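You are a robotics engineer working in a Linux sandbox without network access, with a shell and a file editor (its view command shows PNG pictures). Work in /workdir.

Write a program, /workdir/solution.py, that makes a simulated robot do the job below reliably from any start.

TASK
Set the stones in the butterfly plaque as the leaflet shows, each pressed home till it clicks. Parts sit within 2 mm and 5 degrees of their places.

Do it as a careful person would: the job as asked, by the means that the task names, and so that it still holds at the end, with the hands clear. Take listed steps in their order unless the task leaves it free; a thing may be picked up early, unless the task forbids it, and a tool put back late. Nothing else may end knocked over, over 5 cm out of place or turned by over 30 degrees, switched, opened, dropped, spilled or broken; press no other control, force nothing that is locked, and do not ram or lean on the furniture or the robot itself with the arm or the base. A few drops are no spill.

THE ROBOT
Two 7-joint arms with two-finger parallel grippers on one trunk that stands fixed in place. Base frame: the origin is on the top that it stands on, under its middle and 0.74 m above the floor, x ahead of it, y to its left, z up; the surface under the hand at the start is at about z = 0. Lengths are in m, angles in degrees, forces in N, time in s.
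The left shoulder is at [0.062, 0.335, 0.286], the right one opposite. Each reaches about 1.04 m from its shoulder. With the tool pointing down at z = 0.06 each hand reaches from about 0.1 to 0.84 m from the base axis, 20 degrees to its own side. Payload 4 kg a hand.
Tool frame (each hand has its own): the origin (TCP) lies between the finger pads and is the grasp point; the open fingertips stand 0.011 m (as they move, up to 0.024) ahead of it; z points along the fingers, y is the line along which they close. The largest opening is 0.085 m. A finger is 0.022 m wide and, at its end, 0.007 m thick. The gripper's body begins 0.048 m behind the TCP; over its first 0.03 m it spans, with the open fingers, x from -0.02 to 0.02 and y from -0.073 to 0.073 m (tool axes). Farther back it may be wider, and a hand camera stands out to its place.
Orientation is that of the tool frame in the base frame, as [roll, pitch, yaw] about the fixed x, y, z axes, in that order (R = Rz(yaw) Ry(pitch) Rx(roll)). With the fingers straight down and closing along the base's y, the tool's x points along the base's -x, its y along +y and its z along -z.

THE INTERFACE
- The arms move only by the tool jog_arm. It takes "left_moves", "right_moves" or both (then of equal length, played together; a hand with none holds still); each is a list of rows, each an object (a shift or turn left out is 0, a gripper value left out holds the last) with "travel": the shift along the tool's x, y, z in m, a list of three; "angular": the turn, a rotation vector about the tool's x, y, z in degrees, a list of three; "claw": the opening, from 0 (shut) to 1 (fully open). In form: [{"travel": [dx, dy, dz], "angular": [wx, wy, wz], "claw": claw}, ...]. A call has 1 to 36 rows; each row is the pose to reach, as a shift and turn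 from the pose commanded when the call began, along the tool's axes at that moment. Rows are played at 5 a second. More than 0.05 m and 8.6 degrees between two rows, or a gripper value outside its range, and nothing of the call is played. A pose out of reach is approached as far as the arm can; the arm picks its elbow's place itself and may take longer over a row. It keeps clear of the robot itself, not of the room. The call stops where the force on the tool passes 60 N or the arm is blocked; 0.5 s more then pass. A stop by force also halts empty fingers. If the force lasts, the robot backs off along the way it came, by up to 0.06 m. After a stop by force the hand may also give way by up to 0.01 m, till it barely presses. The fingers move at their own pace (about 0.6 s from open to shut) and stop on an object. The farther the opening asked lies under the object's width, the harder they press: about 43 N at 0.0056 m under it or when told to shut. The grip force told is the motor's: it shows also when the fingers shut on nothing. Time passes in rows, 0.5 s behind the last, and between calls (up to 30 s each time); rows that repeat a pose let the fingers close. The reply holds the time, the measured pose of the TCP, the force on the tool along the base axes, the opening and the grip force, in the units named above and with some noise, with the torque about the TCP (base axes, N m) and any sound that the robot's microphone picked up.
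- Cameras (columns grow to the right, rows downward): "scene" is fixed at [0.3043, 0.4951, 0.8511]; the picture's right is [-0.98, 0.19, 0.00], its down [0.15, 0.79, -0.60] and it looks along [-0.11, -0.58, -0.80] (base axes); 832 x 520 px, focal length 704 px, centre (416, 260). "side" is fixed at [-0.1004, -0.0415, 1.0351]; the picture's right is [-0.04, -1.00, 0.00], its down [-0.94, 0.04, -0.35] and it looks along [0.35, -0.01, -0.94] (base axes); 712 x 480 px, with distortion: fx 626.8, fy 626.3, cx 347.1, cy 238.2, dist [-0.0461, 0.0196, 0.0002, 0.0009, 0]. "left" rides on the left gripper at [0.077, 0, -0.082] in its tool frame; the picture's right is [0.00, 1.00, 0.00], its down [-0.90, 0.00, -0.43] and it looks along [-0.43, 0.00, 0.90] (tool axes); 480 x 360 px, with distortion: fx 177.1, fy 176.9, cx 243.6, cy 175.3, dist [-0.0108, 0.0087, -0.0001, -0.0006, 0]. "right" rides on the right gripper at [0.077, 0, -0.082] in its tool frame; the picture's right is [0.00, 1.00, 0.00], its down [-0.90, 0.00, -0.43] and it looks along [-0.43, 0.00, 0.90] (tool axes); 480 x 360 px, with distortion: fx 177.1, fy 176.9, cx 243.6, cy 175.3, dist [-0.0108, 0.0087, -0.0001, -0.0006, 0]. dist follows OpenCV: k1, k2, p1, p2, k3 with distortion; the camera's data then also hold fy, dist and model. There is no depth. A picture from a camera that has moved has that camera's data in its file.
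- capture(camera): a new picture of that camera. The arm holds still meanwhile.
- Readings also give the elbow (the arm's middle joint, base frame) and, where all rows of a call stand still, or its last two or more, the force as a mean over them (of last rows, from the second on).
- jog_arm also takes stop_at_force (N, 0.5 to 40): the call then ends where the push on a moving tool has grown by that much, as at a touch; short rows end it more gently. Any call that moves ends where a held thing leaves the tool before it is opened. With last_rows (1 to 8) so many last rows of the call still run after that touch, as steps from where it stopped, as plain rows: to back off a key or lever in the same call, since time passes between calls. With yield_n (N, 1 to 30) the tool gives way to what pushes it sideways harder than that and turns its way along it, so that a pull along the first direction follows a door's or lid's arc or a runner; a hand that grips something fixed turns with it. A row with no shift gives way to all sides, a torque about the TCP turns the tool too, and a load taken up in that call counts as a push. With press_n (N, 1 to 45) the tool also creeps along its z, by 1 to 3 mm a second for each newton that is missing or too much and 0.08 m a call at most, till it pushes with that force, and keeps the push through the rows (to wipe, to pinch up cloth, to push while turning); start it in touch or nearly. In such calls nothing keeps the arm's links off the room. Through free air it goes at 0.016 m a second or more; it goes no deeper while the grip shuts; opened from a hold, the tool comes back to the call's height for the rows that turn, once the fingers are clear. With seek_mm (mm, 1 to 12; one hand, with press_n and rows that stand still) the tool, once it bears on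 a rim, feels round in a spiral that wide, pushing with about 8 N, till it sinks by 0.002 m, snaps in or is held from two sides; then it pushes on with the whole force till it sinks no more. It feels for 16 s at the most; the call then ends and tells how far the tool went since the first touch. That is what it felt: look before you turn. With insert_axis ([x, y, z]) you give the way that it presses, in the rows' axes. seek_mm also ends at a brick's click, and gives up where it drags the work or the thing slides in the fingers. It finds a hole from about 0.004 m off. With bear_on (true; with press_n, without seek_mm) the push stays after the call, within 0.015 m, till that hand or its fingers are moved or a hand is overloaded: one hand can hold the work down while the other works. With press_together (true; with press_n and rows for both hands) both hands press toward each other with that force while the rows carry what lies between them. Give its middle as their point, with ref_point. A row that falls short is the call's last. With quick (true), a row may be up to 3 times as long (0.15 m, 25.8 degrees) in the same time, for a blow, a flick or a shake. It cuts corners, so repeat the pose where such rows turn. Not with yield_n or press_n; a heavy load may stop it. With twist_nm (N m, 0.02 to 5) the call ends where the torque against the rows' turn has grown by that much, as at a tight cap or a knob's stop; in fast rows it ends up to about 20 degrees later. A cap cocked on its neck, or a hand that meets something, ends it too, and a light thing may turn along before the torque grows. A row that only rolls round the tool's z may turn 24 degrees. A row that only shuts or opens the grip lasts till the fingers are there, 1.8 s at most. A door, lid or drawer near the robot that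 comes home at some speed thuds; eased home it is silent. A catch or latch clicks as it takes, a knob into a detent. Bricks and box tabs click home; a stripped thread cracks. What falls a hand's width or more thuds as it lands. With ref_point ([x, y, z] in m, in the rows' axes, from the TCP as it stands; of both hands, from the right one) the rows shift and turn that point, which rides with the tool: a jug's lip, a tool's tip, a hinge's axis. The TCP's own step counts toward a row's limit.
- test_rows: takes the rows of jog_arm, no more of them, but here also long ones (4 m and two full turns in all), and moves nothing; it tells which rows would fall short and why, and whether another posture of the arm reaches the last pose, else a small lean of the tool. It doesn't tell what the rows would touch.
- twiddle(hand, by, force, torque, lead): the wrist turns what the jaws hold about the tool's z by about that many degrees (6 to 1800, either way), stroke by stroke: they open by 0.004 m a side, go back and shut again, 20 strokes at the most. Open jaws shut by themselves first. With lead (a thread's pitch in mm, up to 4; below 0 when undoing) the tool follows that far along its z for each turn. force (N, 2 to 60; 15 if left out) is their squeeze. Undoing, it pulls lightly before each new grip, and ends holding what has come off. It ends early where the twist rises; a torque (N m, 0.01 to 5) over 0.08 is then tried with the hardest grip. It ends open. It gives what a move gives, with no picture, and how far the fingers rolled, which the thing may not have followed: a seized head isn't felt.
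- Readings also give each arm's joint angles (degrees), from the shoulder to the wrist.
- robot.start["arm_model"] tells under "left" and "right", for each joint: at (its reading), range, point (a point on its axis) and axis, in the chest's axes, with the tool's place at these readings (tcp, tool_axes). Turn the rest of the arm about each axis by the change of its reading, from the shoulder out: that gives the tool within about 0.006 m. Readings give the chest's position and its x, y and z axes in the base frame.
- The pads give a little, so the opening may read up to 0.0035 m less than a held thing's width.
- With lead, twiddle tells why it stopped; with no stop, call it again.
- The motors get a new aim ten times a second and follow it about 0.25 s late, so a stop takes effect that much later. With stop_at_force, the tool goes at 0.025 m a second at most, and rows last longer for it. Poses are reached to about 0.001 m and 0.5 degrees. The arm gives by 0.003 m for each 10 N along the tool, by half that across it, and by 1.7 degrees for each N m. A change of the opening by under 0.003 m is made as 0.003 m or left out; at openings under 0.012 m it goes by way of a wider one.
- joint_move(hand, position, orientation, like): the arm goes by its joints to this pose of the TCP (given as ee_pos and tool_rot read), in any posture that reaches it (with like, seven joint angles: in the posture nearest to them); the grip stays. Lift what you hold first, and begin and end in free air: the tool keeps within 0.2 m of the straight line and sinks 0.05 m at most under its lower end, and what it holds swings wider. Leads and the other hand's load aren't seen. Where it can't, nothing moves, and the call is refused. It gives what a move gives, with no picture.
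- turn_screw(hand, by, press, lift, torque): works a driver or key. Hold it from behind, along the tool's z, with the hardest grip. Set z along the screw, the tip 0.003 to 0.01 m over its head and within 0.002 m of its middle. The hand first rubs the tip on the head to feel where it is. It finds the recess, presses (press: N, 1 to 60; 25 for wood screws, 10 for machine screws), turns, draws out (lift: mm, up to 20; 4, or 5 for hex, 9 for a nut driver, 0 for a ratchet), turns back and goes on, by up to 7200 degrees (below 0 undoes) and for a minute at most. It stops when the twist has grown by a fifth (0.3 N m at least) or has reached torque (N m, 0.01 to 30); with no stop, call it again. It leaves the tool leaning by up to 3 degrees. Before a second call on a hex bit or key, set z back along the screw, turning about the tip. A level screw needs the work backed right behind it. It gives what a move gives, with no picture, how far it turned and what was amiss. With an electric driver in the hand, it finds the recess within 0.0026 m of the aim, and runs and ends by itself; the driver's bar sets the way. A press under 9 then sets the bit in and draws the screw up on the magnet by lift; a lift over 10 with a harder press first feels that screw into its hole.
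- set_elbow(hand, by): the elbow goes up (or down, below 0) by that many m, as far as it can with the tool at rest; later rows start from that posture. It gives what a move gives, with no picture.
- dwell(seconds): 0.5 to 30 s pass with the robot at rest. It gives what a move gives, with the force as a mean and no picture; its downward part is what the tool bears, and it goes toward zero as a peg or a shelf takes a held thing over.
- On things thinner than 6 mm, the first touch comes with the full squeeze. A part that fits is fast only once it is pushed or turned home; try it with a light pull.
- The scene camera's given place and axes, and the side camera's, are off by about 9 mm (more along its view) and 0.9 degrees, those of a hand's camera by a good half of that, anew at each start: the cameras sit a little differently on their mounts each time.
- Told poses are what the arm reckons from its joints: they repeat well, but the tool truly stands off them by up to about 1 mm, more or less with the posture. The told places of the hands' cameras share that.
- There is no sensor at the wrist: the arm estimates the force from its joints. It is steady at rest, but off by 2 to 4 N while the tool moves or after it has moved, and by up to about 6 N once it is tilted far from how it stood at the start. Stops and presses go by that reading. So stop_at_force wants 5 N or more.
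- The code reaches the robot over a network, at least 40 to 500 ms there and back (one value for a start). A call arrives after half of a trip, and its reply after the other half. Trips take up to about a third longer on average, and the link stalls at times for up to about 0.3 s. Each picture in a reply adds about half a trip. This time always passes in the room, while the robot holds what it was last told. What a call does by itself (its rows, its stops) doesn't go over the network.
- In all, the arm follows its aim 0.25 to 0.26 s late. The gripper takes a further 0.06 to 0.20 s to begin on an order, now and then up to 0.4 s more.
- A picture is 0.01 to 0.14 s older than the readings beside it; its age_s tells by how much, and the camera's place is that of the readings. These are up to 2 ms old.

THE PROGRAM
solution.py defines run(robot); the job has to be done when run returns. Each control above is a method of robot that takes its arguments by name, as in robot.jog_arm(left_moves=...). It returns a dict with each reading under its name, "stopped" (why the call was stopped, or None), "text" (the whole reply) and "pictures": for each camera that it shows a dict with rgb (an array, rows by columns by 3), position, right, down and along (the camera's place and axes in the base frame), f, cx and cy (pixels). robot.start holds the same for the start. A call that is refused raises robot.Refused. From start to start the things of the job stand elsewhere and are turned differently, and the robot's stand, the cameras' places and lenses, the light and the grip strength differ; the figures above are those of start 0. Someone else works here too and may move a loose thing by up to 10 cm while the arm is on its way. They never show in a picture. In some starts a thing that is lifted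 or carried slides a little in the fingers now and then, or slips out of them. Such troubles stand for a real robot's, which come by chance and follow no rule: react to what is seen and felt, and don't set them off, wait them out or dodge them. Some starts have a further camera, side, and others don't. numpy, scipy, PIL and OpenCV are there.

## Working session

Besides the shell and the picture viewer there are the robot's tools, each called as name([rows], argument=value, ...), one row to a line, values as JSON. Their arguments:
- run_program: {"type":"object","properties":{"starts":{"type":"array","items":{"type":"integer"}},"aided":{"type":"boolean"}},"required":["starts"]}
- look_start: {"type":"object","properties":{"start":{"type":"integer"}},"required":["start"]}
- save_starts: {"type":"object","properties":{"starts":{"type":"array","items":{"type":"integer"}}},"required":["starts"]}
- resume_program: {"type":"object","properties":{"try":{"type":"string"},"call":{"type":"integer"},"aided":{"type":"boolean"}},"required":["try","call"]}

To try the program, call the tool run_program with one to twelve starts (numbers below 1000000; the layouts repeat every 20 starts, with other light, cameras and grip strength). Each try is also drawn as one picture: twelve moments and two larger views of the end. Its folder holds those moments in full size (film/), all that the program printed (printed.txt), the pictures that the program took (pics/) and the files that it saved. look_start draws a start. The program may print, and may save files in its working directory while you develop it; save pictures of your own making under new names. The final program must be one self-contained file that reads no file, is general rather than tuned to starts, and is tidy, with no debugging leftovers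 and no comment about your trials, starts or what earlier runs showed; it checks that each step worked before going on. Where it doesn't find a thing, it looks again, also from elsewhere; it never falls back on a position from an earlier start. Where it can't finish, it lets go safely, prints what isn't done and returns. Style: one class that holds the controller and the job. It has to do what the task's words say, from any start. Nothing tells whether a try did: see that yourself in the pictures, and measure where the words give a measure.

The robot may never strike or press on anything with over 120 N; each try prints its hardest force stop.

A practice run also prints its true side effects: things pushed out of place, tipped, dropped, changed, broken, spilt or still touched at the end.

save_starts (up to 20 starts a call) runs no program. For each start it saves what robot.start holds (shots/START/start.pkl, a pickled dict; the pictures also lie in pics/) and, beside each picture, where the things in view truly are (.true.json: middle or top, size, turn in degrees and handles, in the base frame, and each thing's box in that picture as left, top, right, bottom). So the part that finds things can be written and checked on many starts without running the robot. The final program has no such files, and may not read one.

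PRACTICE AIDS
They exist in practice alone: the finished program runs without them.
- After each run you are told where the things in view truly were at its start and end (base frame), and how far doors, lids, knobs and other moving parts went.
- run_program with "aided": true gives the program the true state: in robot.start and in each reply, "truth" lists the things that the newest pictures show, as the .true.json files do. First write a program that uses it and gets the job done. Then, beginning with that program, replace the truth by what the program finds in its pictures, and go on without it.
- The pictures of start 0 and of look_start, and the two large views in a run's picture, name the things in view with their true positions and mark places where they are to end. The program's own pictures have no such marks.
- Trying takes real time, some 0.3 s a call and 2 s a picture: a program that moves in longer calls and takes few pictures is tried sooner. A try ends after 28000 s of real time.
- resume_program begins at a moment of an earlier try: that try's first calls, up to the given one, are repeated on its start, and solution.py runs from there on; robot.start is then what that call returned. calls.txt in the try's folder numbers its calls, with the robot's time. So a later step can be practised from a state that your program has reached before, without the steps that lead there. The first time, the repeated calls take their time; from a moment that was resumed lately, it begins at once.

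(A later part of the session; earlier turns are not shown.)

```bash
cd /workdir && cat src/e_look.py src/f_hold.py
```

```text
    # ------------------------------------------------------------ looking

    def look(self):
        """Takes a picture with the working hand's camera."""
        hand = self.hand
        picture = self.robot.capture(camera=hand)["pictures"][hand]
        axes = np.array([picture["right"], picture["down"], picture["along"]]).T
        told = pose(picture["position"], Rotation.from_matrix(axes).as_matrix())
        self.drift[hand] = told[:3, 3] - placed(self.told(hand), CAMERA_MOUNT[None])[0]
        view = Record(hand=hand, told=told, camera=mounted(told, self.mount[hand]), rgb=picture["rgb"],
                      tint=tints(picture["rgb"]) - self.white[hand],
                      focal=np.array([picture["f"], picture.get("fy", picture["f"])]),
                      centre=np.array([picture["cx"], picture["cy"]]),
                      dist=np.array(picture.get("dist", np.zeros(5)), float))
        view.free = free_pixels(view, self.tool(), self.opening(), 5 if self.mount[hand].any() else 16)
        return view

    def look_from(self, tools, worth, hands):
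        """A picture from that of the tool poses whose worth best pays for getting there; None if there is none."""
        choices = []
        for hand in hands:
            joints, cost = self.reachable(hand, tools)
            choices += [(cost[i] - worth[i], hand, tools[i], joints[i]) for i in np.flatnonzero(np.isfinite(cost))]
        for _, hand, tool, joints in sorted(choices, key=lambda choice: choice[0])[:15:5]:
            try:
                self.use(hand)
                self.travel(tool, joints)
                return self.look()
            except RuntimeError as trouble:
                print("Trying another way:", trouble)
        return None

    def view_of(self, target, heights, earlier=(), stone=None, hands=HANDS,
                headings=HEADINGS, leans=(-20, 0, 25, 45)):
        """A picture of the target from a handy side that the earlier views don't show, or None.

        The first view is a steep one.  The heights are those that the tool may take.
        """
        plans = np.array(list(product(headings, leans, heights, (-0.7, -0.3, 0.2, 0.6, 1.05),
                                      (0, 0.45, -0.45, 0.9, -0.9), [1])), float)
        rotation = downward(plans[:, 0], plans[:, 1])
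        rise = plans[:, 2] + (rotation @ CAMERA_MOUNT)[:, 2] - target[2]
        sides = (about(Z, plans[:, 0]) @ plans[:, 3:, None])[..., 0]
        eyes = target + rise[:, None] * sides
        tools = pose(eyes - rotation @ CAMERA_MOUNT, rotation)
        local = (sides[:, None] @ rotation @ about(Y, -CAMERA_TILT))[:, 0]
        low, aside = -local[:, 0] / local[:, 2], np.abs(local[:, 1] / local[:, 2])
        good = (rise > 0.06) & (low > -0.6) & (aside < 0.95) & (low < np.where(aside < 0.1, 0.45, -0.05))
        good[good] = hand_room(tools[good], WIDEST, self.obstacles()) > 0.012
        if stone is not None and good.any():
            good[good] = in_sight(eyes[good], target[None], self.obstacles(but=stone), 0.01)
        if earlier:
            known = unit(np.array([view.camera[:3, 3] for view in earlier]) - target)
            novelty = np.arccos((unit(sides) @ known.T).max(axis=1).clip(-1, 1)).clip(0, 0.8) / 0.8
        else:
            novelty = 1 / length(sides) ** 2
        worth = 4 * novelty * np.sqrt(rise.min().clip(0.08) / length(eyes - target))
        return self.look_from(tools[good], worth[good] + self.chance(good.sum()), hands)

    def chance(self, shape):
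        """Noise on the choices, so that what went wrong is not tried again in just the same way."""
        return self.random.uniform(0, 0.3 * min(self.mishaps, 3), shape)

    def place_plaque(self, frame):
        self.plaque, self.block = frame, frame @ pose([-PLAQUE_AHEAD, 0, 0])

    def overview(self):
        """Finds the plaque and the leaflet from high above, and returns the picture."""
        places = [(0.3, y, 0.33) for y in (0, 0.12, -0.12)]
        if self.block is not None:
            places = [(*(self.block[:2, 3] + shift), 0.3) for shift in ((0.06, 0), (0.02, 0.08), (0.02, -0.08))]
        for place in places:
            view = self.look_from(pose(place, downward(np.array([0, 15, -15]))), [3, 0, 0], HANDS)
            if view is not None:
                if not self.white[view.hand].any():
                    view.tint -= np.median(view.tint[60:200, 60:420], axis=(0, 1))
                plaque = find_plaque(view)
                if plaque is not None:
                    self.place_plaque(plaque)
                    leaflet = find_leaflet(view, self.block)
                    self.leaflet = self.leaflet if leaflet is None else leaflet
                    return view
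        raise RuntimeError("the plaque is not in sight")

    def calibrate(self, hand):
        """Finds how the hand's camera sits on its mount, and how it renders the mat, from views of the plaque."""
        views, frame, mount = [], self.plaque, np.zeros(6)
        for heading, lean, heights in CALIBRATION_VIEWS:
            view = self.view_of(self.plaque[:3, 3] + PLAQUE_TOP * Z, heights, views[-1:] if lean else (), hands=[hand],
                                headings=HANDS[hand] * (heading + np.array([-15, 0, 15])), leans=[lean])
            if view is not None:
                view.camera = mounted(view.told, mount)
                views.append(view)
                fit = fit_outline(views, brightness, plaque_outline, frame,
                                  (10, 7, 4, 3, 2) if len(views) < 4 else (4, 3, 2), mount=mount)
                frame, mount = fit.frame, fit.mount
        if len(views) < 4 or fit.share < 0.75:
            raise RuntimeError("the %s camera's views of the plaque do not agree" % hand)
        self.place_plaque(frame)
        self.white[hand] = np.median([mat_tint(view, self.block) for view in views], axis=0).astype(np.float32)
        self.mount[hand] = mount

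    def survey(self, wide):
        """Finds everything on the table anew; a wide survey takes in the block and the table's far parts."""
        views = [self.overview()]
        spots = [(-0.09, 0.19), (0, 0.13), (0.09, 0.19), (0, 0.28)] + [(-0.1, 0.32), (0.08, 0.32), (-0.1, 0.04),
                                                                      (0.06, 0.04)] * wide
        for side, (x, y) in product(np.array([1, -1]) * HANDS[self.hand], spots):
            views.append(self.view_of(self.block[:3, 3] + [x, side * y, 0], (0.13, 0.16), leans=(0, 15)))
        self.take_stock([view for view in views if view is not None], wide)

    def take_stock(self, views, wide):
        """Finds the boards and the loose stones in the views, no more of a kind than are still to be set."""
        self.boards, self.loose = find_boards(views, self.block), []
        points = level_grid((0.26, 0.45) if wide else (0.18, 0.36), 0.003).reshape(-1, 3) + self.block[:3, 3]
        points[:, 2] = level_under(points, self.floors()[:-1]) + 0.009
        free = np.min([distance_to(body, points) for body in self.furniture() + self.stones()], axis=0) > 0.005
        spotted = spot_stones(views, points[free & (wide | (points[:, 2] < BLOCK_TOP))])
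        for kinds in [[kind] for kind in STONE_HUES] + [["black", "white"]]:
            wanted = [kind for kind, _, _ in STEPS[self.done:] if kind in kinds]
            stones, kept = [stone for stone in spotted if stone.kind in kinds][:4 * len(wanted)], []
            for stone in stones:
                self.confirm(stone, views)
            for stone in sorted(stones, key=lambda stone: -stone.credit):
                others = [other.pose[:3, 3] for other in self.loose + kept]
                if len(kept) < len(wanted) and all(length(other - stone.pose[:3, 3]) > 0.011 for other in others):
                    kept.append(stone)
            for stone, kind in zip(sorted(kept, key=lambda stone: -stone.shade), wanted[::-1]):
                stone.kind = kind
            self.loose += kept

    def confirm(self, stone, views):
        """Fits a spotted stone to the nearest views that show it, and adds to its credit by how well that goes."""
        centre, bodies = stone.pose[None, :3, 3], self.furniture()

        def hindrance(view):
            eye = view.camera[:3, 3]
            shown = sample(view.free, project(view, centre)) * in_sight(eye, centre, bodies, 0.01)
            return (length(eye - centre) - shown)[0]

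        views = sorted(views, key=hindrance)[:4]
        fit = fit_stone(stone.kind, centre[0], views, self.floors())
        stone.pose, stone.shade = fit.pose, shade_of(fit, views)
        stone.credit += 5 * fit.score - sum(length(fit.pose[:3, 3] - phantom) < 0.012 for phantom in self.phantoms)

    def recheck_boards(self, views, place):
        """Measures the boards near the place again, as these views show them."""
        for i, board in enumerate(self.boards):
            if distance_to(slab(board, BOARD_HALF, BOARD_TOP), place) < 0.04:
                fit = fit_outline(views, redness, board_outline, board, (5, 3, 2),
                                  [slab(self.block, BLOCK_HALF, BLOCK_TOP)])
                if fit.share > 0.5 and fit.count > 60:
                    self.boards[i] = fit.frame

    def add_view(self, views, stone, place):
        """Adds a close view of the stone from a new side; tells whether there was one."""
        view = self.view_of(place, (0.055, 0.075, 0.10), views, stone, [views[0].hand] if views else HANDS)
        views += [view] * (view is not None)
        return view is not None

    def measure(self, stone):
        """Looks at a stone from side after side till it is plain how it lies."""
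        views, fit, guess = [], None, stone.pose[:3, 3]
        while len(views) < 7 and self.add_view(views, stone, guess):
            if len(views) == 2:
                points = guess + level_grid([0.024] * 2, 0.002).reshape(-1, 3)
                alike = [other.pose[:3, 3] for other in spot_stones(views, points, 2)
                         if other.kind == stone.kind.replace("black", "white")]
                if alike:
                    guess = min(alike, key=lambda place: length(place - guess))
                elif stone.kind in STONE_HUES:
                    break
            if len(views) >= 3:
                self.recheck_boards(views, guess)
                fit = fit_stone(stone.kind, guess, views, self.floors(), stone.expected)
                if fit.score < 0.15 or fit.lead > (0.16 if len(views) == 3 else 0.1):
                    break
        if fit is None or fit.score < 0.2:
            self.phantoms.append(stone.pose[:3, 3])
            raise RuntimeError("the %s stone is not where it was seen" % stone.kind)
        stone.pose, stone.measured = fit.pose, True
        if stone.kind not in STONE_HUES:
            stone.kind = "white" if shade_of(stone, views) > -0.16 else "black"
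        if stone.kind == "orange" and tilt_of(stone.pose) < 10:
            for _ in range(len(views), 7):
                self.add_view(views, stone, guess)
            stone.pose = stone.pose @ pose(rotation=about(Z, oval_twist(stone, views, self.obstacles(but=stone))))

    # ------------------------------------------------------------ picking up and putting down

    def can_descend(self, hand, joints, tool, opening, bodies):
        """Whether the hand can go straight down to the pose from the posture above it."""
        path = slide(self.arms[hand], joints, tool)
        return (path is not None and self.arm_room(hand, path).min() > 0.008
                and hand_room(raised(tool, np.linspace(0, APPROACH, 10)), opening, bodies).min() > 0.0014)

    def ways_to_pick(self, stone, grips, widths, costs):
        """Yields the clear ways of taking the stone with one of the grips, the cheapest first."""
        bodies, tools, gaps = self.obstacles(but=stone), stone.pose @ grips, (0.008, 0.005)
        costs = np.stack([costs, costs + 0.5], -1) + self.chance((len(grips), 1, 1))
        for width, (i, gap) in product(np.unique(widths.round(3)), enumerate(gaps)):
            part = (widths.round(3) == width)[:, None] & np.isfinite(costs[..., i])
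            closing = pose((tip_reach(width) - tip_reach(width + gap)) * Z)
            room = hand_room(tools[part] @ closing, width + gap, bodies)
            costs[part, i] += np.where(room > 0.0015, ((0.004 - room).clip(0) / 0.003) ** 2, np.inf)
        turns = np.flatnonzero(np.isfinite(costs.min(axis=(1, 2))))
        offsets, choices = np.divmod(costs.reshape(len(grips), -1)[turns].argmin(axis=1), len(gaps))
        above = raised(tools[turns, offsets], APPROACH)
        cost = costs[turns, offsets, choices] + np.where(hand_room(above, PEEK, bodies) > 0.004, 0, np.inf)
        ways = []
        for hand in HANDS:
            joints, effort = self.reachable(hand, above)
            ways += [Record(hand=hand, joints=joints[i], grip=grips[turns[i], offsets[i]], width=widths[turns[i]],
                            opening=widths[turns[i]] + gaps[choices[i]], cost=cost[i] + 0.25 * effort[i])
                     for i in np.flatnonzero(np.isfinite(cost + effort))]
        for way in sorted(ways, key=lambda way: way.cost):
            if self.can_descend(way.hand, way.joints, stone.pose @ way.grip, way.opening, bodies):
                yield way

    def descend(self, goal):
        """Goes down to the goal, stopping at a touch; returns by how much the hand fell short."""
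        self.jog(goal, stride=0.004, stop_at_force=8)
        return length(self.tool()[:3, 3] - goal[:3, 3])

    def is_holding(self):
        return self.held is not None and self.opening() > 0.012

    def check_hold(self):
        if abs(self.opening() - self.held.width + 0.0003) > 0.002:
            raise RuntimeError("the %s stone is not square between the fingers" % self.held.kind)

    def pick(self, stone, way):
        """Takes the stone, after a last look from above it."""
        self.use(way.hand)
        self.set_opening(PEEK)
        self.travel(raised(stone.pose @ way.grip, APPROACH), way.joints)
        stone.pose, score = locate(stone, self.look(), level_grid([0.003] * 2, GRAIN).reshape(-1, 3))
        if score < 0.05 and self.mishaps < 4:
            raise RuntimeError("the %s stone has gone from under the hand" % stone.kind)
        self.move(raised(stone.pose @ way.grip, APPROACH - 0.008), way.opening)
        if self.descend(stone.pose @ way.grip) > 0.0025:
            raise RuntimeError("a finger met something on the way to the %s stone" % stone.kind)
        self.set_opening(0)
        if self.opening() < 0.012 or self.opening() > way.width + 0.003:
            raise RuntimeError("the fingers did not close on the %s stone" % stone.kind)
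        stone.grip, stone.width = way.grip.copy(), way.width
        miss = np.linalg.inv(stone.pose @ way.grip) @ self.tool()
        stone.grip[:3, 3] += way.grip[:3, :3] @ (miss[:3, 3] * [1, 0, 1])
        self.held = stone
        self.move(raised(self.aim(), APPROACH))

    def free_spots(self, stone):
        """Places on the mat or on a board's felt with room all round, the best first, and what speaks against each."""
        spots = level_grid((0.14, 0.34), 0.02).reshape(-1, 3) + self.block[:3, 3] * [1, 1, 0]
        spots[:, 2] = level_under(spots, self.floors())
        spots = spots[spots[:, 2] < BLOCK_TOP]
        cost = length(spots - stone.pose[:3, 3]) + 0.4 * (stone.kind == np.where(spots[:, 2] > 0, "white", "black"))
        tall = [body for body in self.furniture()[1:] if body.half[2] > 0.05]
        for bodies, height, least, wanted in (
                ([solid(board, [*BOARD_HALF, 1]) for board in self.boards], 0, 0.018, 0.03),
                ([solid(self.block, [*BLOCK_HALF, 1])], 0, 0.03, 0.07),
                (self.stones(), 0.008, 0.022, 0.05), (tall, 0.06, 0.05, 0.16)):
            distance = np.min([np.abs(distance_to(body, spots + height * Z)) for body in bodies] + [cost + 1], axis=0)
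            cost += np.where(distance > least, 2 * ((wanted - distance) / (wanted - least)).clip(0) ** 2, np.inf)
        cost += self.chance(len(spots))
        best = np.argsort(cost)[:np.isfinite(cost).sum()]
        return spots[best], cost[best]

    def retaking_costs(self, kind, rotation, spots):
        """What it will take to pick up a stone let go at the spots, so rotated and then turned to each of HEADINGS."""
        tools = pose(spots[:, None] + (0.031 + APPROACH) * Z, downward(HEADINGS)).reshape(-1, 4, 4)
        effort = np.min([self.reachable(hand, tools)[1] for hand in HANDS], axis=0)
        effort = (effort + 400 * (0.025 - hand_room(tools, PEEK, self.furniture())).clip(0)).clip(0, 15).reshape(len(spots), -1)
        x, y, _ = rotation[:, 2 if tilt_of(rotation) > 45 else 0]
        angles = np.arange(0, 360, 360 if tilt_of(rotation) > 45 else SYMMETRY.get(kind, 30))
        steps = np.round((np.degrees(np.arctan2(y, x)) + angles) / 30).astype(int)
        return np.min([np.roll(effort, -step, axis=1) for step in steps], axis=0)

    def resting_place(self, stone):
        """Where to let go of the held stone, as nearly upright as the grip allows: pose, posture above it, ground."""
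        lean, height, _ = (part[0, 0] for part in releases(stone.kind, stone.grip[None, None], [stone.width]))
        rotations = downward(HEADINGS, lean) @ stone.grip[:3, :3].T
        turned = pose(rotations @ stone.grip[:3, 3] * [1, 1, 0] + height * Z, downward(HEADINGS, lean))
        opening, bodies = stone.width + 0.01, self.obstacles()
        all_spots, all_costs = self.free_spots(stone)
        for first in range(0, len(all_spots), 40):
            spots, cost = all_spots[first:first + 40], all_costs[first:first + 40]
            tools = shifted(turned, spots[:, None]).reshape(-1, 4, 4)
            joints, effort = self.reachable(self.hand, raised(tools, APPROACH))
            cost = (cost[:, None] + 0.3 * self.retaking_costs(stone.kind, rotations[0], spots)).ravel()
            cost += np.where(hand_room(tools, opening, bodies) > 0.0014, 0.25 * effort, np.inf)
            for i in np.argsort(cost)[:np.isfinite(cost).sum()]:
                if self.can_descend(self.hand, joints[i], tools[i], opening, bodies):
                    return tools[i], joints[i], spots[i // len(HEADINGS), 2]
        raise RuntimeError("no free spot for the %s stone" % stone.kind)

    def put_down(self):
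        stone = self.held
        tool, joints, ground = self.resting_place(stone)
        self.travel(raised(tool, APPROACH), joints)
        if self.descend(tool) > 0.012:
            raise RuntimeError("something lies where the %s stone was to go" % stone.kind)
        stone.pose = self.tool() @ np.linalg.inv(stone.grip)
        stone.pose[2, 3], stone.expected = ground + 0.009, 90 * (tilt_of(stone.pose) > 45)
        self.let_go()

    def let_go(self):
        """Opens the fingers a little, draws the hand up out of the way, and opens them wide."""
        self.set_opening(self.opening() + 0.009)
        self.held = None
        if self.tool()[2, 3] < 0.1:
            self.move(raised(self.aim(), APPROACH))
        if hand_room(self.tool()[None], WIDEST, self.obstacles())[0] < 0.004:
            self.park()
        self.set_opening(WIDEST)

    # ------------------------------------------------------------ setting a stone

    def way_to_seat(self, way):
        """How best to turn the next stone, picked that way, in its setting; None if no way is clear."""
        seat = self.seat(self.done)
        turns = pose(rotation=about(Z, np.arange(0, 360, SYMMETRY.get(seat.kind, 15))))
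        tools, bodies = seat.pose @ turns @ way.grip, self.furniture() + self.stones()
        joints, effort = self.reachable(way.hand, raised(tools, APPROACH), way.joints)
        outward = length((placed(tools, CAMERA_MOUNT[None])[:, 0] - self.plaque[:3, 3])[:, :2])
        cost = (0.25 * effort + 0.2 * np.abs(joints - way.joints).max(axis=1) + 8 * outward + self.chance(len(tools))
                + ((0.006 - hand_room(tools, way.width + 0.009, self.stones())).clip(0) / 0.003) ** 2)
        for i in np.argsort(cost)[:np.isfinite(cost).sum()]:
            if self.can_descend(way.hand, joints[i], tools[i], way.width + 0.009, bodies):
                return Record(picking=way, turn=turns[i], joints=joints[i], cost=way.cost + cost[i])
        return None

    def take_aim(self):
        """Finds the plaque, and the stone in the fingers, in one picture from just over the setting."""
        stone, view, tool = self.held, self.look(), self.tool()
        stone.pose = tool @ np.linalg.inv(stone.grip)
        fit = fit_outline([view], brightness, plaque_outline, self.plaque, (6, 4, 3, 2),
                          self.stones() + [stone_solid(stone)], heave=MM)
        if fit.share < 0.4 or fit.count < 25:
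            raise RuntimeError("the plaque is not where it was")
        self.place_plaque(fit.frame)
        found, score = locate(stone, view, np.outer(np.arange(-0.008, 0.008, 0.00025), tool[:3, 0]))
        slid = length(found[:3, 3] - stone.pose[:3, 3]) if score > 0.1 else 0
        if slid > 0.005:
            raise RuntimeError("the %s stone has slid in the fingers" % stone.kind)
        if slid > 0.0015:
            stone.grip = np.linalg.inv(found) @ tool

    def touch(self, home):
        """Lowers the tool toward the pose till it touches, and tells how far above the pose that is."""
        self.move(shifted(home, 0.008 * Z))
        self.send(shifted(home, np.outer(np.arange(7, -4, -1) * MM, Z)), stop_at_force=6)
        return self.tool()[2, 3] - home[2, 3]

    def press(self):
        """Pushes down harder and harder till the stone clicks, then eases off; tells whether it did click."""
        rest, clicked = self.force()[2], "snap" in self.reply["text"]
        for _ in range(9):
            if clicked or self.force()[2] - rest > 46:
                break
            went = self.send(shifted(self.aim(), -0.0025 * Z)[None])
            clicked = "snap" in self.reply["text"]
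            if not went:
                break
        self.jog(shifted(self.tool(), -0.0012 * Z))
        return clicked or "snap" in self.reply["text"]

    def insert(self, way):
        """Feels the held stone into its setting and presses it home; tells whether it clicked."""
        def home():
            return self.seat(self.done).pose @ way.turn @ self.held.grip

        self.travel(raised(home(), APPROACH), way.joints)
        self.move(raised(home(), 0.013))
        self.check_hold()
        self.take_aim()
        heights = []
        for nudge in NUDGES:
            heights.append(self.touch(home() @ pose([nudge[0] * MM, nudge[1] * MM, 0])))
            self.check_hold()
            if heights[-1] < max(0.003, max(heights) - 0.002) and self.press():
                return True
            self.move(shifted(self.tool(), 0.007 * Z))
        self.move(raised(home(), APPROACH))
        return False
```

```bash
cd /workdir && cat src/g_job.py src/z_run.py src/c_tongs.py dev/watch.py dev/ed.py
```

```text
    # ------------------------------------------------------------ the job

    def turn_over(self, stone):
        """Moves a stone to a free spot and turns it toward upright; tells whether it could be taken."""
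        grips, widths, costs = turning_grips(stone)
        way = next(self.ways_to_pick(stone, grips, widths, costs + releases(stone.kind, grips, widths)[2]), None)
        if way is not None:
            self.pick(stone, way)
            self.put_down()
        return way is not None

    def set_stone(self, stone):
        """Sets an upright stone as the next step asks; tells whether there was a way to try it."""
        ways = list(filter(None, map(self.way_to_seat, self.ways_to_pick(stone, *upright_grips(stone)))))
        if not ways:
            return False
        way = min(ways, key=lambda way: way.cost)
        self.pick(stone, way.picking)
        if self.insert(way):
            self.loose = [other for other in self.loose if other is not stone]
            self.done, self.mishaps = self.done + 1, 0
            self.let_go()
        else:
            self.mishaps += 1
            self.put_down()
            stone.expected = 180
        return True

    def advance(self):
        """Does one thing toward the next step: sets its stone, turns it over, or clears the way to it."""
        kind = STEPS[self.done][0]
        stones = [stone for stone in self.loose if stone.kind == kind]
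        if kind not in STONE_HUES and not stones:
            stones = [stone for stone in self.loose if stone.kind not in STONE_HUES and not stone.measured]
        if not stones:
            raise RuntimeError("no %s stone is in sight" % kind)
        stone = stones[self.mishaps // 2 % len(stones)]
        self.measure(stone)
        if stone.kind != kind or tilt_of(stone.pose) < 10 and self.set_stone(stone) or self.turn_over(stone):
            return
        for other in self.loose:
            if other is not stone and length(other.pose[:3, 3] - stone.pose[:3, 3]) < 0.05:
                self.measure(other)
                if self.turn_over(other):
                    return
        raise RuntimeError("the fingers can't get at the %s stone" % kind)

    def recover(self):
        """After a mishap: frees the hand, putting down what it still holds."""
        self.ordered[self.hand] = self.told(self.hand)
        if self.is_holding():
            if self.tool()[2, 3] < 0.1:
                self.move(raised(self.tool(), 0.025))
            self.put_down()
        elif self.opening() < WIDEST - 0.005:
            self.let_go()

    def prepare(self):
        """Clears the view, finds the plaque and calibrates the hand cameras on it."""
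        if self.block is None:
            self.make_room()
            self.overview()
        self.overview()
        for hand in sorted(HANDS, key=lambda hand: hand != self.hand):
            if not self.mount[hand].any():
                self.calibrate(hand)

    def work(self):
        """Takes the steps in their order, starting afresh with a look round after every mishap."""
        surveyed, tries, step = False, 0, 0
        while self.done < len(STEPS) and tries < 16:
            try:
                self.recover()
                if not all(mount.any() for mount in self.mount.values()):
                    self.prepare()
                if not surveyed:
                    self.survey(wide=self.mishaps > 0)
                    surveyed = True
                self.advance()
            except (RuntimeError, self.robot.Refused) as trouble:
                print("Step %d: %s" % (self.done + 1, trouble))
                surveyed, self.mishaps = False, self.mishaps + 1
            tries, step = (tries + 1) * (step == self.done), self.done
        self.finish()

    def finish(self):
        """Leaves the hands empty and clear, and tells what isn't done."""
        for action in (self.recover, self.park):
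            try:
                action()
            except (RuntimeError, self.robot.Refused) as trouble:
                print("While clearing the hands:", trouble)
        left = [kind for kind, _, _ in STEPS[self.done:]]
        print("Not set: " + ", ".join(left) if left else "All the stones are set.")


def run(robot):
    Jeweller(robot).work()


# ---------------------------------------------------------------- ways to hold a stone

def tilt_of(rotations):
    return np.degrees(np.arccos(rotations[..., 2, 2].clip(-1, 1)))


def pairs(one, other):
    return np.array(list(product(one, other)), float).T


def grips_of(stone, turns, asides, depths):
    """Tool poses in the stone's frame, and the widths there, for each turn of the tool and each offset.

    The fingertips pass the stone's middle by the depth, and the pads stand aside of it.
    """
    spans = MESHES[stone.kind].corners @ turns[..., 1].T
    widths = np.ptp(spans, axis=0)
    aside, depth = pairs(asides, depths)
    local = np.broadcast_arrays(aside, spans.max(axis=0)[:, None] - widths[:, None] / 2,
                                depth - tip_reach(widths)[:, None])
    return pose(np.stack(local, -1) @ np.swapaxes(turns, 1, 2), turns[:, None]), widths


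def upright_grips(stone):
    """Grips from straight above that leave the foot of the stone free for its setting."""
    turns = downward(np.arange(0, 360, SYMMETRY.get(stone.kind, 15)))
    asides = np.arange(-6, 6.1, 1.5) * MM
    grips, widths = grips_of(stone, turns, asides, [STONE_HEIGHT / 2 - FREE_FOOT])
    return grips, widths, np.tile((asides / 0.004) ** 2, (len(turns), 1))


def hold_costs(kind, turns, asides, depths):
    """What speaks against each grip: that the pads touch the stone askew, over little of it, or at their rims."""
    points, (aside, depth) = MESHES[kind].corners @ turns, pairs(asides, depths)
    margins, shares, middles = [], [], []
    for side in (1, -1):
        touched = np.take_along_axis(points, np.argsort(side * points[..., 1:2], axis=1)[:, :36], axis=1)
        gap = np.abs(touched[..., 1:2] - touched[:, :1, 1:2])
        weight = np.exp(-gap / 0.0002) / np.exp(-gap / 0.0002).sum(axis=1, keepdims=True)
        inside = np.minimum(PAD_HALF - np.abs(touched[..., :1] - aside), depth - touched[..., 2:])
        margins.append((inside - 10 * gap).max(axis=1))
        shares.append((weight * (inside > 0.0012)).sum(axis=1))
        middles.append((weight * touched).sum(axis=1))
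    skew = length(unit(middles[0] - middles[1])[:, None, ::2])
    margin = np.min(margins, axis=0) / MM - 5 * skew
    cost = 3 * np.exp(-4 * np.min(shares, axis=0)) + 12 * skew + 4 * np.exp(-margin.clip(0) ** 2 / 4)
    return np.where((margin > 0.7) & (skew < 0.45), cost + 0.3 * (aside / 0.008) ** 2, np.inf)


def turning_grips(stone):
    """Grips to move a stone with: square on its wall or, at a cost, level across it any way."""
    rotation = stone.pose[:3, :3]
    square = downward(*pairs(range(0, 360, 90 if stone.kind in SYMMETRY else 15), np.arange(-180, 180, 7.5)))
    x, y, _ = rotation[:, 2 if np.abs(rotation[2, 2]) < 0.99 else 0]
    level = rotation.T @ downward(*pairs(np.degrees(np.arctan2(y, x)) + np.arange(0, 360, 15), LEANS[::2] + 7.5))
    turns = np.concatenate([square, level])
    lean, slope, upward = (rotation[2] @ turns).T
    keep = (lean > -0.62) & (np.abs(slope) < (0.53 if stone.kind in SYMMETRY else 0.3)) & (upward < -0.48)
    awkward = 4 * slope ** 2 + 0.4 * lean ** 2 + 1.5 * (np.arange(len(turns)) >= len(square))
    offsets = np.arange(-8, 8.1, 1.6) * MM, np.arange(-1.5, 7.6, 1) * MM
    return *grips_of(stone, turns[keep], *offsets), hold_costs(stone.kind, turns[keep], *offsets) + awkward[keep, None]


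def releases(kind, grips, widths):
    """For each grip: the best lean to let go with, the TCP's height over the ground then, and the cost."""
    tools = downward(0, LEANS)
    stones = tools @ np.swapaxes(grips[:, :1, :3, :3], -1, -2)
    rise = stones[:, None, :, 2] @ grips[..., :3, 3, None] + depth_of(kind, stones)[:, None, :, None]
    fingers = np.array([(balls[:, 3] - tools[:, 2] @ balls[:, :3].T).max(axis=1) for balls in map(hand_balls, widths)])
    drop = (fingers[:, None] + 0.0016 - rise[..., 0]).clip(0.0005)
    tilt = tilt_of(stones)
    cost = np.interp(tilt, *np.transpose(TILT_COSTS)) + 0.4 * (LEANS / 60) ** 2
    if kind == "orange":
        cost += 3 * stones[..., 2, 0] ** 2
    cost = cost[:, None] + (drop / 0.003) ** 2
    best = cost.argmin(axis=-1)[..., None]
    return LEANS[best[..., 0]], *(np.take_along_axis(part, best, -1)[..., 0] for part in (rise[..., 0] + drop, cost))


def raised(tools, height):
    """The tool poses moved up as far as they can without going along the line on which the fingers close."""
    closing = tools[..., :3, 1]
    return shifted(tools, np.asarray(height)[..., None] * unit(Z - closing[..., 2:] * closing))

import pickle, time, traceback
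np.set_printoptions(suppress=True,linewidth=200,precision=1)
class Spy:
    def __init__(s,r,d): s.r,s.d,s.start,s.Refused,s.n=r,d,r.start,r.Refused,0
    def __getattr__(s,name):
        def f(**k):
            s.n+=1; rep=getattr(s.r,name)(**k); T=rep.get('truth') or []
            if isinstance(T,dict): T=T.get('things',T)
            if name=='capture': s.d.seen=T
            t=rep.get('text','')
            if rep.get('stopped') and 'stop_at_force' not in k: s.d.say('STOP',name,rep['stopped'])
            if 'short' in t: s.d.say('SHORT',t[max(0,t.index('short')-60):][:160].replace('\n',' '))
            if 'heard' in t: s.d.say('  ',t[t.index('heard'):].split('\n')[0][:80])
            return rep
        return f
def ang(R): return np.degrees(np.arctan2(R[1,0],R[0,0]))
class Dev(Jeweller):
    def __init__(s,robot):
        s.f=open('log.txt','w'); s.seen=[]; s.log=[]; s.tag=None; s.t0=time.time()
        super().__init__(Spy(robot,s))
    def say(s,*a): print('%4d %6.1f'%(s.robot.n,s.reply['clock']),*a,file=s.f,flush=True)
    def true(s,st):
        T=[t for t in s.seen if t['name'].endswith(' stone')]
        return min(T,key=lambda t:length(st.pose[:3,3]-t['centre'])) if T else None
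    def vs(s,st):
        t=s.true(st)
        if t is None: return ''
        return 'TRUE %s err %s tilt %s'%(t['name'][:3],(st.pose[:3,3]-t['centre'])*1e3,t.get('tilt'))+(' dyaw %.1f'%((ang(st.pose)-t['yaw']+45)%90-45) if st.kind in SYMMETRY and t.get('tilt',0)<5 else '')
    def look(s):
        v=super().look(); d=dict(vars(v)); d.pop('free'); d.pop('tint'); d['rgb']=cv2.imencode('.png',d['rgb'])[1].tobytes()
        s.log.append(dict(tag=(s.tag,s.done,s.robot.n),view=d,tool=s.tool(),opening=s.opening(),truth=s.seen,white=s.white[s.hand],boards=list(s.boards),plaque=s.plaque,held=s.held and dict(vars(s.held))))
        return v
    def calibrate(s,h):
        s.tag='cal'; super().calibrate(h); s.say('cal',h,s.mount[h]*1e3,'plaque',s.plaque[:2,3]*1e3,'%.1f'%ang(s.plaque),'leaflet',None if s.leaflet is None else s.leaflet[:2,3]*1e3)
    def survey(s,wide):
        s.tag='survey'; super().survey(wide); s.say('survey',wide,len(s.boards),'boards',' '.join('%s(%d,%d)%.1f'%(u.kind[:2],*u.pose[:2,3]*1e3,u.credit) for u in s.loose))
    def measure(s,st):
        s.tag='measure'; n=len(s.log); global FIT; FIT=None
        try: super().measure(st)
        finally: s.say('measure',st.kind,'pics %d-%d'%(n,len(s.log)-1),s.hand,st.pose[:3,3]*1e3,'tilt %.0f'%tilt_of(st.pose),FIT and 'score %.2f lead %.2f'%(FIT.score,FIT.lead)+(' tw %.1f'%FIT.twist if hasattr(FIT,'twist') else ''),s.vs(st))
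    def pick(s,st,way):
        s.tag='pick'; T=st.pose@way.grip; c=np.linalg.inv(way.grip)[:3,3]; p=st.pose[:3,3].copy()
        s.say('pick',way.hand,'head %.0f lean %.0f slope %.0f alpha %.0f w %.1f gap %.0f u %.1f v %.1f cost %.2f'%(ang(T),np.degrees(np.arcsin(T[2,0])),np.degrees(np.arcsin(T[2,1])),np.degrees(np.arctan2(way.grip[2,0],-way.grip[2,2])),way.width*1e3,(way.opening-way.width)*1e3,-c[0]*1e3,(tip_reach(way.width)-c[2])*1e3,way.cost))
        try: super().pick(st,way)
        finally: s.say('  located',(st.pose[:3,3]-p)*1e3,'score %.2f'%LOC,s.vs(st),'opening %.1f'%(s.opening()*1e3))
    def descend(s,g):
        r=super().descend(g); s.say('  descend',(s.tool()[:3,3]-g[:3,3])*1e3,s.force(),s.reply['stopped'] and 'stopped'); return r
    def let_go(s):
        T=s.tool(); st=s.held
        if st: s.say('  let go at',T[:3,3]*1e3,'lean %.0f tilt %.0f opening %.1f'%(np.degrees(np.arcsin(T[2,0])),tilt_of(T@np.linalg.inv(st.grip)),s.opening()*1e3))
        super().let_go()
        if st and s.done and not any(st is o for o in s.loose):
            s.tag='set'; v=s.look(); q=Record(kind=st.kind,pose=T@np.linalg.inv(st.grip)); p,sc=_loc(q,v,level_grid([.003]*2,GRAIN).reshape(-1,3)); k=s.seat(s.done-1); s.say('  SET pic',len(s.log)-1,'score %.2f'%sc,(p[:3,3]-k.pose[:3,3])*1e3,s.vs(k))
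    def take_aim(s):
        s.tag='aim'; p=s.seat(s.done).pose[:3,3]; g=np.linalg.inv(s.held.grip)[:3,3]
        try: super().take_aim()
        finally: s.say('  aim pic',len(s.log)-1,'head %.0f'%ang(s.tool()),'seat moved',(s.seat(s.done).pose[:3,3]-p)*1e3,'share %.2f n %d'%(OUT.share,OUT.count),'in hand',(np.linalg.inv(s.held.grip)[:3,3]-g)*1e3,'score %.2f'%LOC,s.vs(s.held))
    def touch(s,h):
        r=super().touch(h); s.say('  touch %.1f'%(r*1e3),((s.tool()[:3,3]-h[:3,3])@h[:3,:3])[:2]*1e3,s.force()); return r
    def press(s):
        o=[]; snd=s.send; z=s.tool()[2,3]
        def send(*a,**k):
            r=snd(*a,**k); o.append('%.0f/%.1f'%(s.force()[2],(s.tool()[2,3]-z)*1e3)); return r
        s.send=send
        try: r=super().press()
        finally: del s.send
        s.say('  press',r,*o,s.force()); return r
_fit,_loc,_out,_print=fit_stone,locate,fit_outline,print
LOC=0
def fit_stone(*a,**k):
    global FIT; FIT=_fit(*a,**k); return FIT
_tw=oval_twist
def oval_twist(*a):
    r=_tw(*a); FIT.twist=r; return r
def locate(*a,**k):
    global LOC; r=_loc(*a,**k); LOC=r[1]; return r
def fit_outline(*a,**k):
    global OUT; OUT=_out(*a,**k); return OUT
def run(robot):
    global print
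    d=Dev(robot)
    def print(*a,**k):
        if 'file' in k: return _print(*a,**k)
        d.say('!!',*a); _print(*a)
    try: d.work()
    finally:
        d.say('end real %.0f'%(time.time()-d.t0)); pickle.dump(d.log,open('log.pkl','wb'))
def edit(p,rep):
    p='/workdir/'+p; s=open(p).read()
    for a,b in rep:
        assert s.count(a)>=1,(p,a); s=s.replace(a,b)
    open(p,'w').write(s)
def between(p,a,b,new):
    p='/workdir/'+p; s=open(p).read(); i=s.index(a); j=s.index(b,i) if b else len(s)
    open(p,'w').write(s[:i]+new+s[j:])
```

```bash
cd /workdir && cat src/c_stones.py
```

```text
# ---------------------------------------------------------------- stones in pictures

def stone_mesh(kind):
    """The corners that a stone can rest on, and its edges, each with its middle, run and two faces."""
    ring = about(Z, np.arange(0, 360, 15))[:, :2, 0]
    if kind == "purple":
        ring = np.arctan(ring / np.abs(ring).max(axis=1, keepdims=True)) * 4 / np.pi
    wall, crown = (FACETED if kind == "purple" else DOMED)
    share, height = np.array([(0, 0)] + [(1, z) for z in np.linspace(0, wall, 5)] + crown + [(0, 16)]).T
    corners = np.dstack([share[:, None, None] * ring * STONE_HALF[kind],
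                         np.repeat(height[:, None] * MM - STONE_HEIGHT / 2, len(ring), axis=1)])
    beside = np.roll(corners, -1, axis=1)
    faces = unit(np.cross(beside[1:] - corners[:-1], corners[1:] - beside[:-1]))
    level = np.stack([corners[1:-1], beside[1:-1], faces[:-1], faces[1:]])
    rising = np.stack([corners[:-1], corners[1:], faces, np.roll(faces, 1, axis=1)])
    edges = np.concatenate([level, rising], axis=1).reshape(4, -1, 3)
    first, last, one, other = edges[:, (edges[2] * edges[3]).sum(axis=-1) < 0.999]
    corners[1, :, :2] *= 1 - 0.0016 / STONE_HALF[kind]
    corners[-2:, :, 2] = corners[-2, 0, 2] - 0.0002
    return Record(corners=corners[1:-1].reshape(-1, 3), middle=(first + last) / 2, run=last - first,
                  faces=np.stack([one, other]), sharp=(kind == "purple") | (one[:, 2] < -0.9))


MESHES = {kind: stone_mesh(kind) for kind in STONE_HALF}


def depth_of(kind, rotations):
    """How far under its centre the lowest point of a stone lies that is turned so."""
    return -(rotations[..., 2, :] @ MESHES[kind].corners.T).min(axis=-1)


def likeness(kind, tints):
    """From 0 to 1, how much the tints look like that kind of stone."""
    hue = tints[..., :2] - GREY
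    if kind in ("black", "white"):
        return (1.4 - length(hue) / 0.13).clip(0, 1)
    angle, least = STONE_HUES[kind]
    along, across = np.moveaxis(hue @ about(Z, angle)[:2, :2], -1, 0)
    return ((along - 1.5 * (np.abs(across) - 0.25 * along).clip(0) - least) / 0.2).clip(0, 1)


def edge_maps(view, kind, centre, blur):
    """The view round the centre, squared up to the line of sight, as maps of where edges run.

    There is a map for each of 32 ways that the stone's outline may face, and then one
    for each of 16 ways of an edge inside the outline.
    """
    eye = view.camera[:3, 3]
    ahead = unit(centre - eye)
    right = unit(np.cross(view.camera[:3, 1], ahead))
    axes = np.stack([right, np.cross(ahead, right), ahead], axis=1)
    pixels = project(view, centre + level_grid([PATCH * GRAIN] * 2, GRAIN) @ axes.T).astype(np.float32)
    tint = cv2.remap(view.tint, pixels, None, cv2.INTER_CUBIC)
    coarseness = 1 / float(length(pixels[PATCH + 1, PATCH] - pixels[PATCH, PATCH]).clip(0.15, 1))

    def slopes(image, spread):
        smooth = cv2.GaussianBlur(image, None, spread)
        return np.array(np.gradient(smooth, axis=(0, 1))) * 2.5 * np.hypot(spread, 0.8 * coarseness)

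    down, aside = slopes(tint, 0.7 * coarseness)
    doubled = ((down + 1j * aside) ** 2).sum(axis=-1)
    size, angle = np.sqrt(np.abs(doubled)).astype(np.float32), np.angle(doubled) / 2
    grid = np.dstack(np.meshgrid(*[np.arange(len(size))] * 2))
    step = np.dstack([np.sin(angle), np.cos(angle)])
    beside = np.array([cv2.remap(size, (grid + side * step).astype(np.float32), None, cv2.INTER_LINEAR)
                       for side in (0.8, -0.8, 2.2 * coarseness, -2.2 * coarseness)])
    crest = size >= beside[:2].max(axis=0)
    size = (size - beside[2:].mean(axis=0)).clip(0)
    strength = crest * size ** 2 / (size ** 2 + 0.06 ** 2)
    ways = np.arange(16) * np.pi / 16
    lines = strength[..., None] * np.cos(angle[..., None] - ways) ** 14
    lines = np.tanh(4 * blur / GRAIN * cv2.GaussianBlur(lines.astype(np.float32), None, blur / GRAIN))
    like = likeness(kind, tint).astype(np.float32)
    leaving = -np.moveaxis(slopes(like, 2.5), 0, -1) @ [np.cos(ways), np.sin(ways)]
    maps = [lines * (1 + 0.2 * side * leaving) - 0.2 for side in (1, -1)] + [0.7 * (lines - 0.3)]
    seen = cv2.remap(view.free, pixels, None, cv2.INTER_LINEAR)[..., None] > 0.99
    return Record(eye=eye, axes=axes, distance=length(centre - eye),
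                  maps=np.ascontiguousarray(np.concatenate(maps, axis=-1) * seen, np.float32).ravel())


def edge_scores(patch, kind, rotations, centres, shifts):
    """How well the stone's edges lie on those of a view, for each pose (rows) and further shift (columns)."""
    mesh = MESHES[kind]
    local = patch.axes.T @ rotations
    middle = (centres - patch.eye) @ patch.axes
    sight = unit(mesh.middle + middle[:, None] @ local)
    low, high = np.sort(-(mesh.faces[:, None] * sight).sum(axis=-1), axis=0)
    weight = np.where(low > 0, mesh.sharp * (5 * low - 0.5).clip(0, 1), high > 0)
    shown = np.argsort(-weight, axis=1)[:, :(weight > 0).sum(axis=1).max()]
    weight, inner = np.take_along_axis(weight, shown, 1), np.take_along_axis(low, shown, 1) > 0

    def flat(points):
        return (points[..., 0] + 1j * points[..., 1]) * patch.distance / points[..., 2] / GRAIN

    points, runs = (part[shown] @ np.swapaxes(local, 1, 2) for part in (mesh.middle, mesh.run))
    spots = flat(middle[:, None] + points)
    normals = 1j * (flat(middle[:, None] + points + runs) - spots)
    normals *= np.sign((normals * np.conj(spots - flat(middle)[:, None])).real)
    way = np.round(np.angle(normals) * 16 / np.pi).astype(int) % 32
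    moves = flat(middle.mean(axis=0) + shifts @ patch.axes) - flat(middle.mean(axis=0))

    def index(spots):
        return (48 * (np.round(spots.real) * (2 * PATCH + 1) + np.round(spots.imag))).astype(np.int32)

    cells = index(spots + PATCH * (1 + 1j)) + np.where(inner, 32 + way % 16, way).astype(np.int32)
    values = patch.maps.take(cells[..., None] + index(moves), mode="clip")
    weight = weight * np.abs(normals) * GRAIN / (np.pi * (STONE_HALF[kind].mean() + 0.009))
    return (weight[:, None].astype(np.float32) @ values)[:, 0]


def attitude(angles):
    """The rotation of a stone that is rolled about its own axis, tipped, and turned on the table."""
    return about(Z, angles[..., 0]) @ about(Y, angles[..., 1]) @ about(Z, angles[..., 2])


def resting_poses(kind):
    """Rows of (turn, tip, roll, whether it is propped up) for the ways that a stone can lie."""
    period = SYMMETRY.get(kind, 1)
    flat_side = 90 * (kind == "orange")
    rows = [(yaw, tip, 0, 0) for tip in (0, 180) for yaw in range(0, period, 10)]
    rows += [(yaw, tip, flat_side, 0) for tip in (90, 135) for yaw in range(0, 360, 15)]
    rows += [(yaw, tip, roll, 1) for tip in (35, 60, 112, 150) for yaw in range(0, 360, 24)
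             for roll in range(0, period, 30)]
    return np.array(rows, float)


def level_under(points, floors):
    """The height of what a stone would lie on at the points."""
    return np.max([(distance_to(floor, points * [1, 1, 0]) < 0) * floor.half[2] for floor in floors], axis=0)


def unlikeliness(kind, poses, propped, level, floors):
    """What speaks against the poses: sticking in something, or leaning or lying on nothing."""
    corners = placed(poses, MESHES[kind].corners)
    gap, carried = np.ones(len(poses)), level == 0
    for floor in floors:
        if floor.half[2] > level + 0.003:
            gap = np.minimum(gap, distance_to(floor, corners).min(axis=1).clip(level - floor.half[2] + 0.004))
        carried |= (floor.half[2] == level) & (distance_to(floor, poses[:, :3, 3] * [1, 1, 0]) < 0.003)
    return (propped * np.where(poses[:, 2, 2] < 0.5, 0.13, 0.03)
            + 0.15 * ((gap < -0.003) | ~carried | (propped > 0) & (gap > 0.0025)))


def refine_stone(kind, row, centre, level, patches):
    """Moves a stone's pose to where it scores best, by trial steps that get smaller."""
    random = np.random.default_rng(0)
    near = np.array(list(product((-1, 0, 1), repeat=3))) * MM
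    for spread in (1, 0.7, 0.5, 0.35):
        trial = row + spread * random.normal(size=(24, 4)) * [9, 7 * row[3], 12 * row[3] * (kind in SYMMETRY), 0]
        trial[0] = row
        trial[:, 1] = trial[:, 1].clip(25 * row[3])
        rotations = attitude(trial)
        scores = np.mean([edge_scores(patch, kind, rotations, np.tile(centre, (24, 1)), spread * near)
                          for patch in patches], axis=0)
        afloat = centre[2] + spread * near[:, 2] - (level + depth_of(kind, rotations))[:, None]
        scores -= 0.03 * (afloat / MM) ** 2
        best, shift = np.unravel_index(scores.argmax(), scores.shape)
        row, centre = trial[best], centre + spread * near[shift]
    return Record(kind=kind, pose=pose(centre, attitude(row)), row=row, level=level, score=scores.max())


def fit_stone(kind, guess, views, floors, expected=None):
    """The pose in which a stone near the guess best explains the edges in the views.

    Its score tells how well it does so, and its lead by how much better than any quite other pose.
    An expected tilt is favoured a little.
    """
    rows = resting_poses(kind)
    patches = [edge_maps(view, kind, guess, 0.7 * MM) for view in views]
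    shifts = level_grid([0.008] * 2, MM).reshape(-1, 3)
    rotations, found = attitude(rows), []
    for level in {0} | {floor.half[2] for floor in floors if distance_to(floor, guess * [1, 1, 0]) < 0.012}:
        centres = guess * [1, 1, 0] + np.outer(level + depth_of(kind, rotations), Z)
        scores = np.mean([edge_scores(patch, kind, rotations, centres, shifts) for patch in patches], axis=0)
        centres += shifts[scores.argmax(axis=1)]
        scores = scores.max(axis=1) - unlikeliness(kind, pose(centres, rotations), rows[:, 3], level, floors)
        found += zip(scores, rows, rotations[:, :, 2], centres, [level] * len(rows))
    found.sort(key=lambda entry: -entry[0])
    middle = found[0][3]
    patches = [edge_maps(view, kind, middle, 0.45 * MM) for view in views]
    tried, fits = [], []
    for _, row, axis, centre, level in found:
        if len(tried) == 8 or length(centre - middle) > 0.008 or any(
                (row[3], level) == sort and axis @ other > 0.85 for sort, other in tried):
            continue
        tried.append(((row[3], level), axis))
        fits.append(refine_stone(kind, row, centre, level, patches))
        fits[-1].score -= unlikeliness(kind, fits[-1].pose[None], row[3], level, floors)[0]
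        fits[-1].score += 0.05 * (expected is not None and abs(row[1] - expected) < 20)
    best = max(fits, key=lambda fit: fit.score)
    best.lead = best.score - max([fit.score for fit in fits if fit.pose[:3, 2] @ best.pose[:3, 2] < 0.91] + [0])
    return best


def locate(stone, view, shifts, twists=(0,)):
    """The stone's pose, moved by the shift and the twist about its axis that suit the view best; and its score."""
    centre, rotations = stone.pose[:3, 3], stone.pose[:3, :3] @ about(Z, twists)
    patch = edge_maps(view, stone.kind, centre, 0.45 * MM)
    scores = edge_scores(patch, stone.kind, rotations, np.tile(centre, (len(twists), 1)), shifts)
    scores -= 0.01 * length(shifts) / MM + 0.002 * np.abs(twists)[:, None]
    twist, shift = np.unravel_index(scores.argmax(), scores.shape)
    return pose(centre + shifts[shift], rotations[twist]), scores.max()


def oval_twist(stone, views, bodies):
    """By how many degrees an upright oval stone is turned against its pose, from its outline in all the views.

    In each view the outline may besides be shifted and swollen a little.
    """
    share, height = np.array([(0.94, 0), (1, 0.8), (1, DOMED[0]), *DOMED[1]]).T
    ring = about(Z, np.arange(0, 360, 3))[..., 0] * [*STONE_HALF[stone.kind], 0]
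    surface = (share[:, None, None] * ring + (height[:, None, None] * MM - STONE_HEIGHT / 2) * Z).reshape(-1, 3)

    def shown(values, i, points):
        turned = placed(stone.pose, points @ turn(-values[0] * Z))
        return project(views[i], turned) + values[1 + 3 * i:3 + 3 * i]

    def edges_in(i, view):
        pixels = shown(values, i, surface)
        hull = cv2.convexHull(pixels.astype(np.float32), returnPoints=False)[:, 0]
        hull = np.r_[hull, hull[0]]
        reach = np.r_[0, length(np.diff(pixels[hull], axis=0)).cumsum()]
        points = np.stack([np.interp(np.arange(reach[-1]), reach, part) for part in surface[hull].T], -1)
        pixels = shown(values, i, points)
        across = square_to(np.gradient(pixels, axis=0), pixels - pixels.mean(axis=0))
        warmth = view.rgb[..., 0].astype(np.float32) - view.rgb[..., 2]
        pixels, steepness, seen = find_edges(view, warmth, pixels, across, radius)
        seen &= steepness > 0.25 * np.median(steepness)
        seen &= in_sight(view.camera[:3, 3], placed(stone.pose, points), bodies)
        return points[seen], pixels[seen], across[seen]

    def residuals(values):
        return np.concatenate([((shown(values, i, points) - pixels) * across).sum(axis=1) + values[3 + 3 * i]
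                               for i, (points, pixels, across) in enumerate(edges)]) / (0.3 * radius)

    values = np.zeros(1 + 3 * len(views))
    for radius in (2, 1.5, 1):
        edges = [edges_in(i, view) for i, view in enumerate(views)]
        values = best_fit(residuals, values, np.r_[0.2, [1.5, 1.5, 0.3] * len(views)])
    return np.degrees(values[0])


def shade_of(stone, views):
    """How light a colourless stone is, with some regard to the light on the ground round it."""
    centre, circle, shades = stone.pose[:3, 3], about(Z, np.arange(0, 360, 15))[..., 0], []
    for view in views:
        face = project(view, centre + 0.003 * Z + level_grid([0.004] * 2, MM).reshape(-1, 3))
        ring = project(view, centre + np.vstack([0.018 * circle, 0.026 * circle]))
        ground = sample(view.tint, ring[sample(view.free, ring) > 0.9])
        if len(ground) > 12 and sample(view.free, face).min() > 0.9:
            shades.append(np.percentile(sample(view.tint[..., 2], face), 25)
                          - 0.5 * np.median(ground[:, 2] - 0.3 * likeness("white", ground)))
    return np.median(shades) if shades else 0.0


def stone_signs(view, points):
    """How much it looks as if a stone of each hue, or a colourless one, lay at each point."""
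    ahead = unit(points - view.camera[:3, 3])
    right = unit(np.cross(view.camera[:3, 1], ahead))
    middle = project(view, points)
    steps = np.stack([project(view, points + MM * way) - middle for way in (right, np.cross(ahead, right))], 1)
    circle = about(Z, np.arange(0, 360, 30))[:, :2, 0]
    pixels = (middle[:, None] + np.vstack([4 * circle[::2], 14 * circle, 19 * circle]) @ steps).astype(np.float32)
    tint = np.concatenate([cv2.remap(view.tint, part, None, cv2.INTER_LINEAR, borderMode=cv2.BORDER_REPLICATE)
                           for part in np.array_split(pixels, 1 + len(pixels) // 30000)])
    inside, near, far = tint[:, :6], tint[:, 6:18], tint[:, 18:]
    signs = {kind: likeness(kind, inside).mean(axis=1) - np.sort(likeness(kind, far), axis=1)[:, -2]
             for kind in STONE_HUES}
    redder = inside.mean(axis=1) @ [1, -0.2, 0] - np.sort(far @ [1, -0.2, 0], axis=1)[:, -2]
    signs["orange"] = likeness("orange", inside).mean(axis=1) * np.tanh(redder / 0.15)
    contrast = np.sort(length((near - inside.mean(axis=1, keepdims=True)) * [2, 2, 1]), axis=1)[:, :3].mean(axis=1)
    signs["white"] = likeness("white", inside).mean(axis=1) * np.tanh(contrast / 0.3)
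    seen = sample(view.free, pixels[:, 6:18:3]).min(axis=1) > 0.5
    return np.array(list(signs.values())) * seen


def spot_stones(views, points, agreeing=3):
    """Stones as several views roughly show them at the points, the plainest first; black ones count as white."""
    signs = np.sort([stone_signs(view, points) for view in views], axis=0)[-agreeing:].mean(axis=0)
    signs[-1] -= signs[:-1].max(axis=0).clip(0)
    stones = []
    while signs.max() > 0.2:
        row, spot = np.unravel_index(signs.argmax(), signs.shape)
        kind = [*STONE_HUES, "white"][row]
        weights = (signs[row] - 0.6 * signs.max()).clip(0) * (length((points - points[spot])[:, :2]) < 0.011)
        centre = np.r_[weights @ points[:, :2] / weights.sum(), points[spot, 2]]
        stones.append(Record(kind=kind, pose=pose(centre), credit=signs.max(), expected=None, measured=False))
        signs[:, length((points - centre)[:, :2]) < STONE_HALF[kind].max() + 0.007] = 0
    return stones
```

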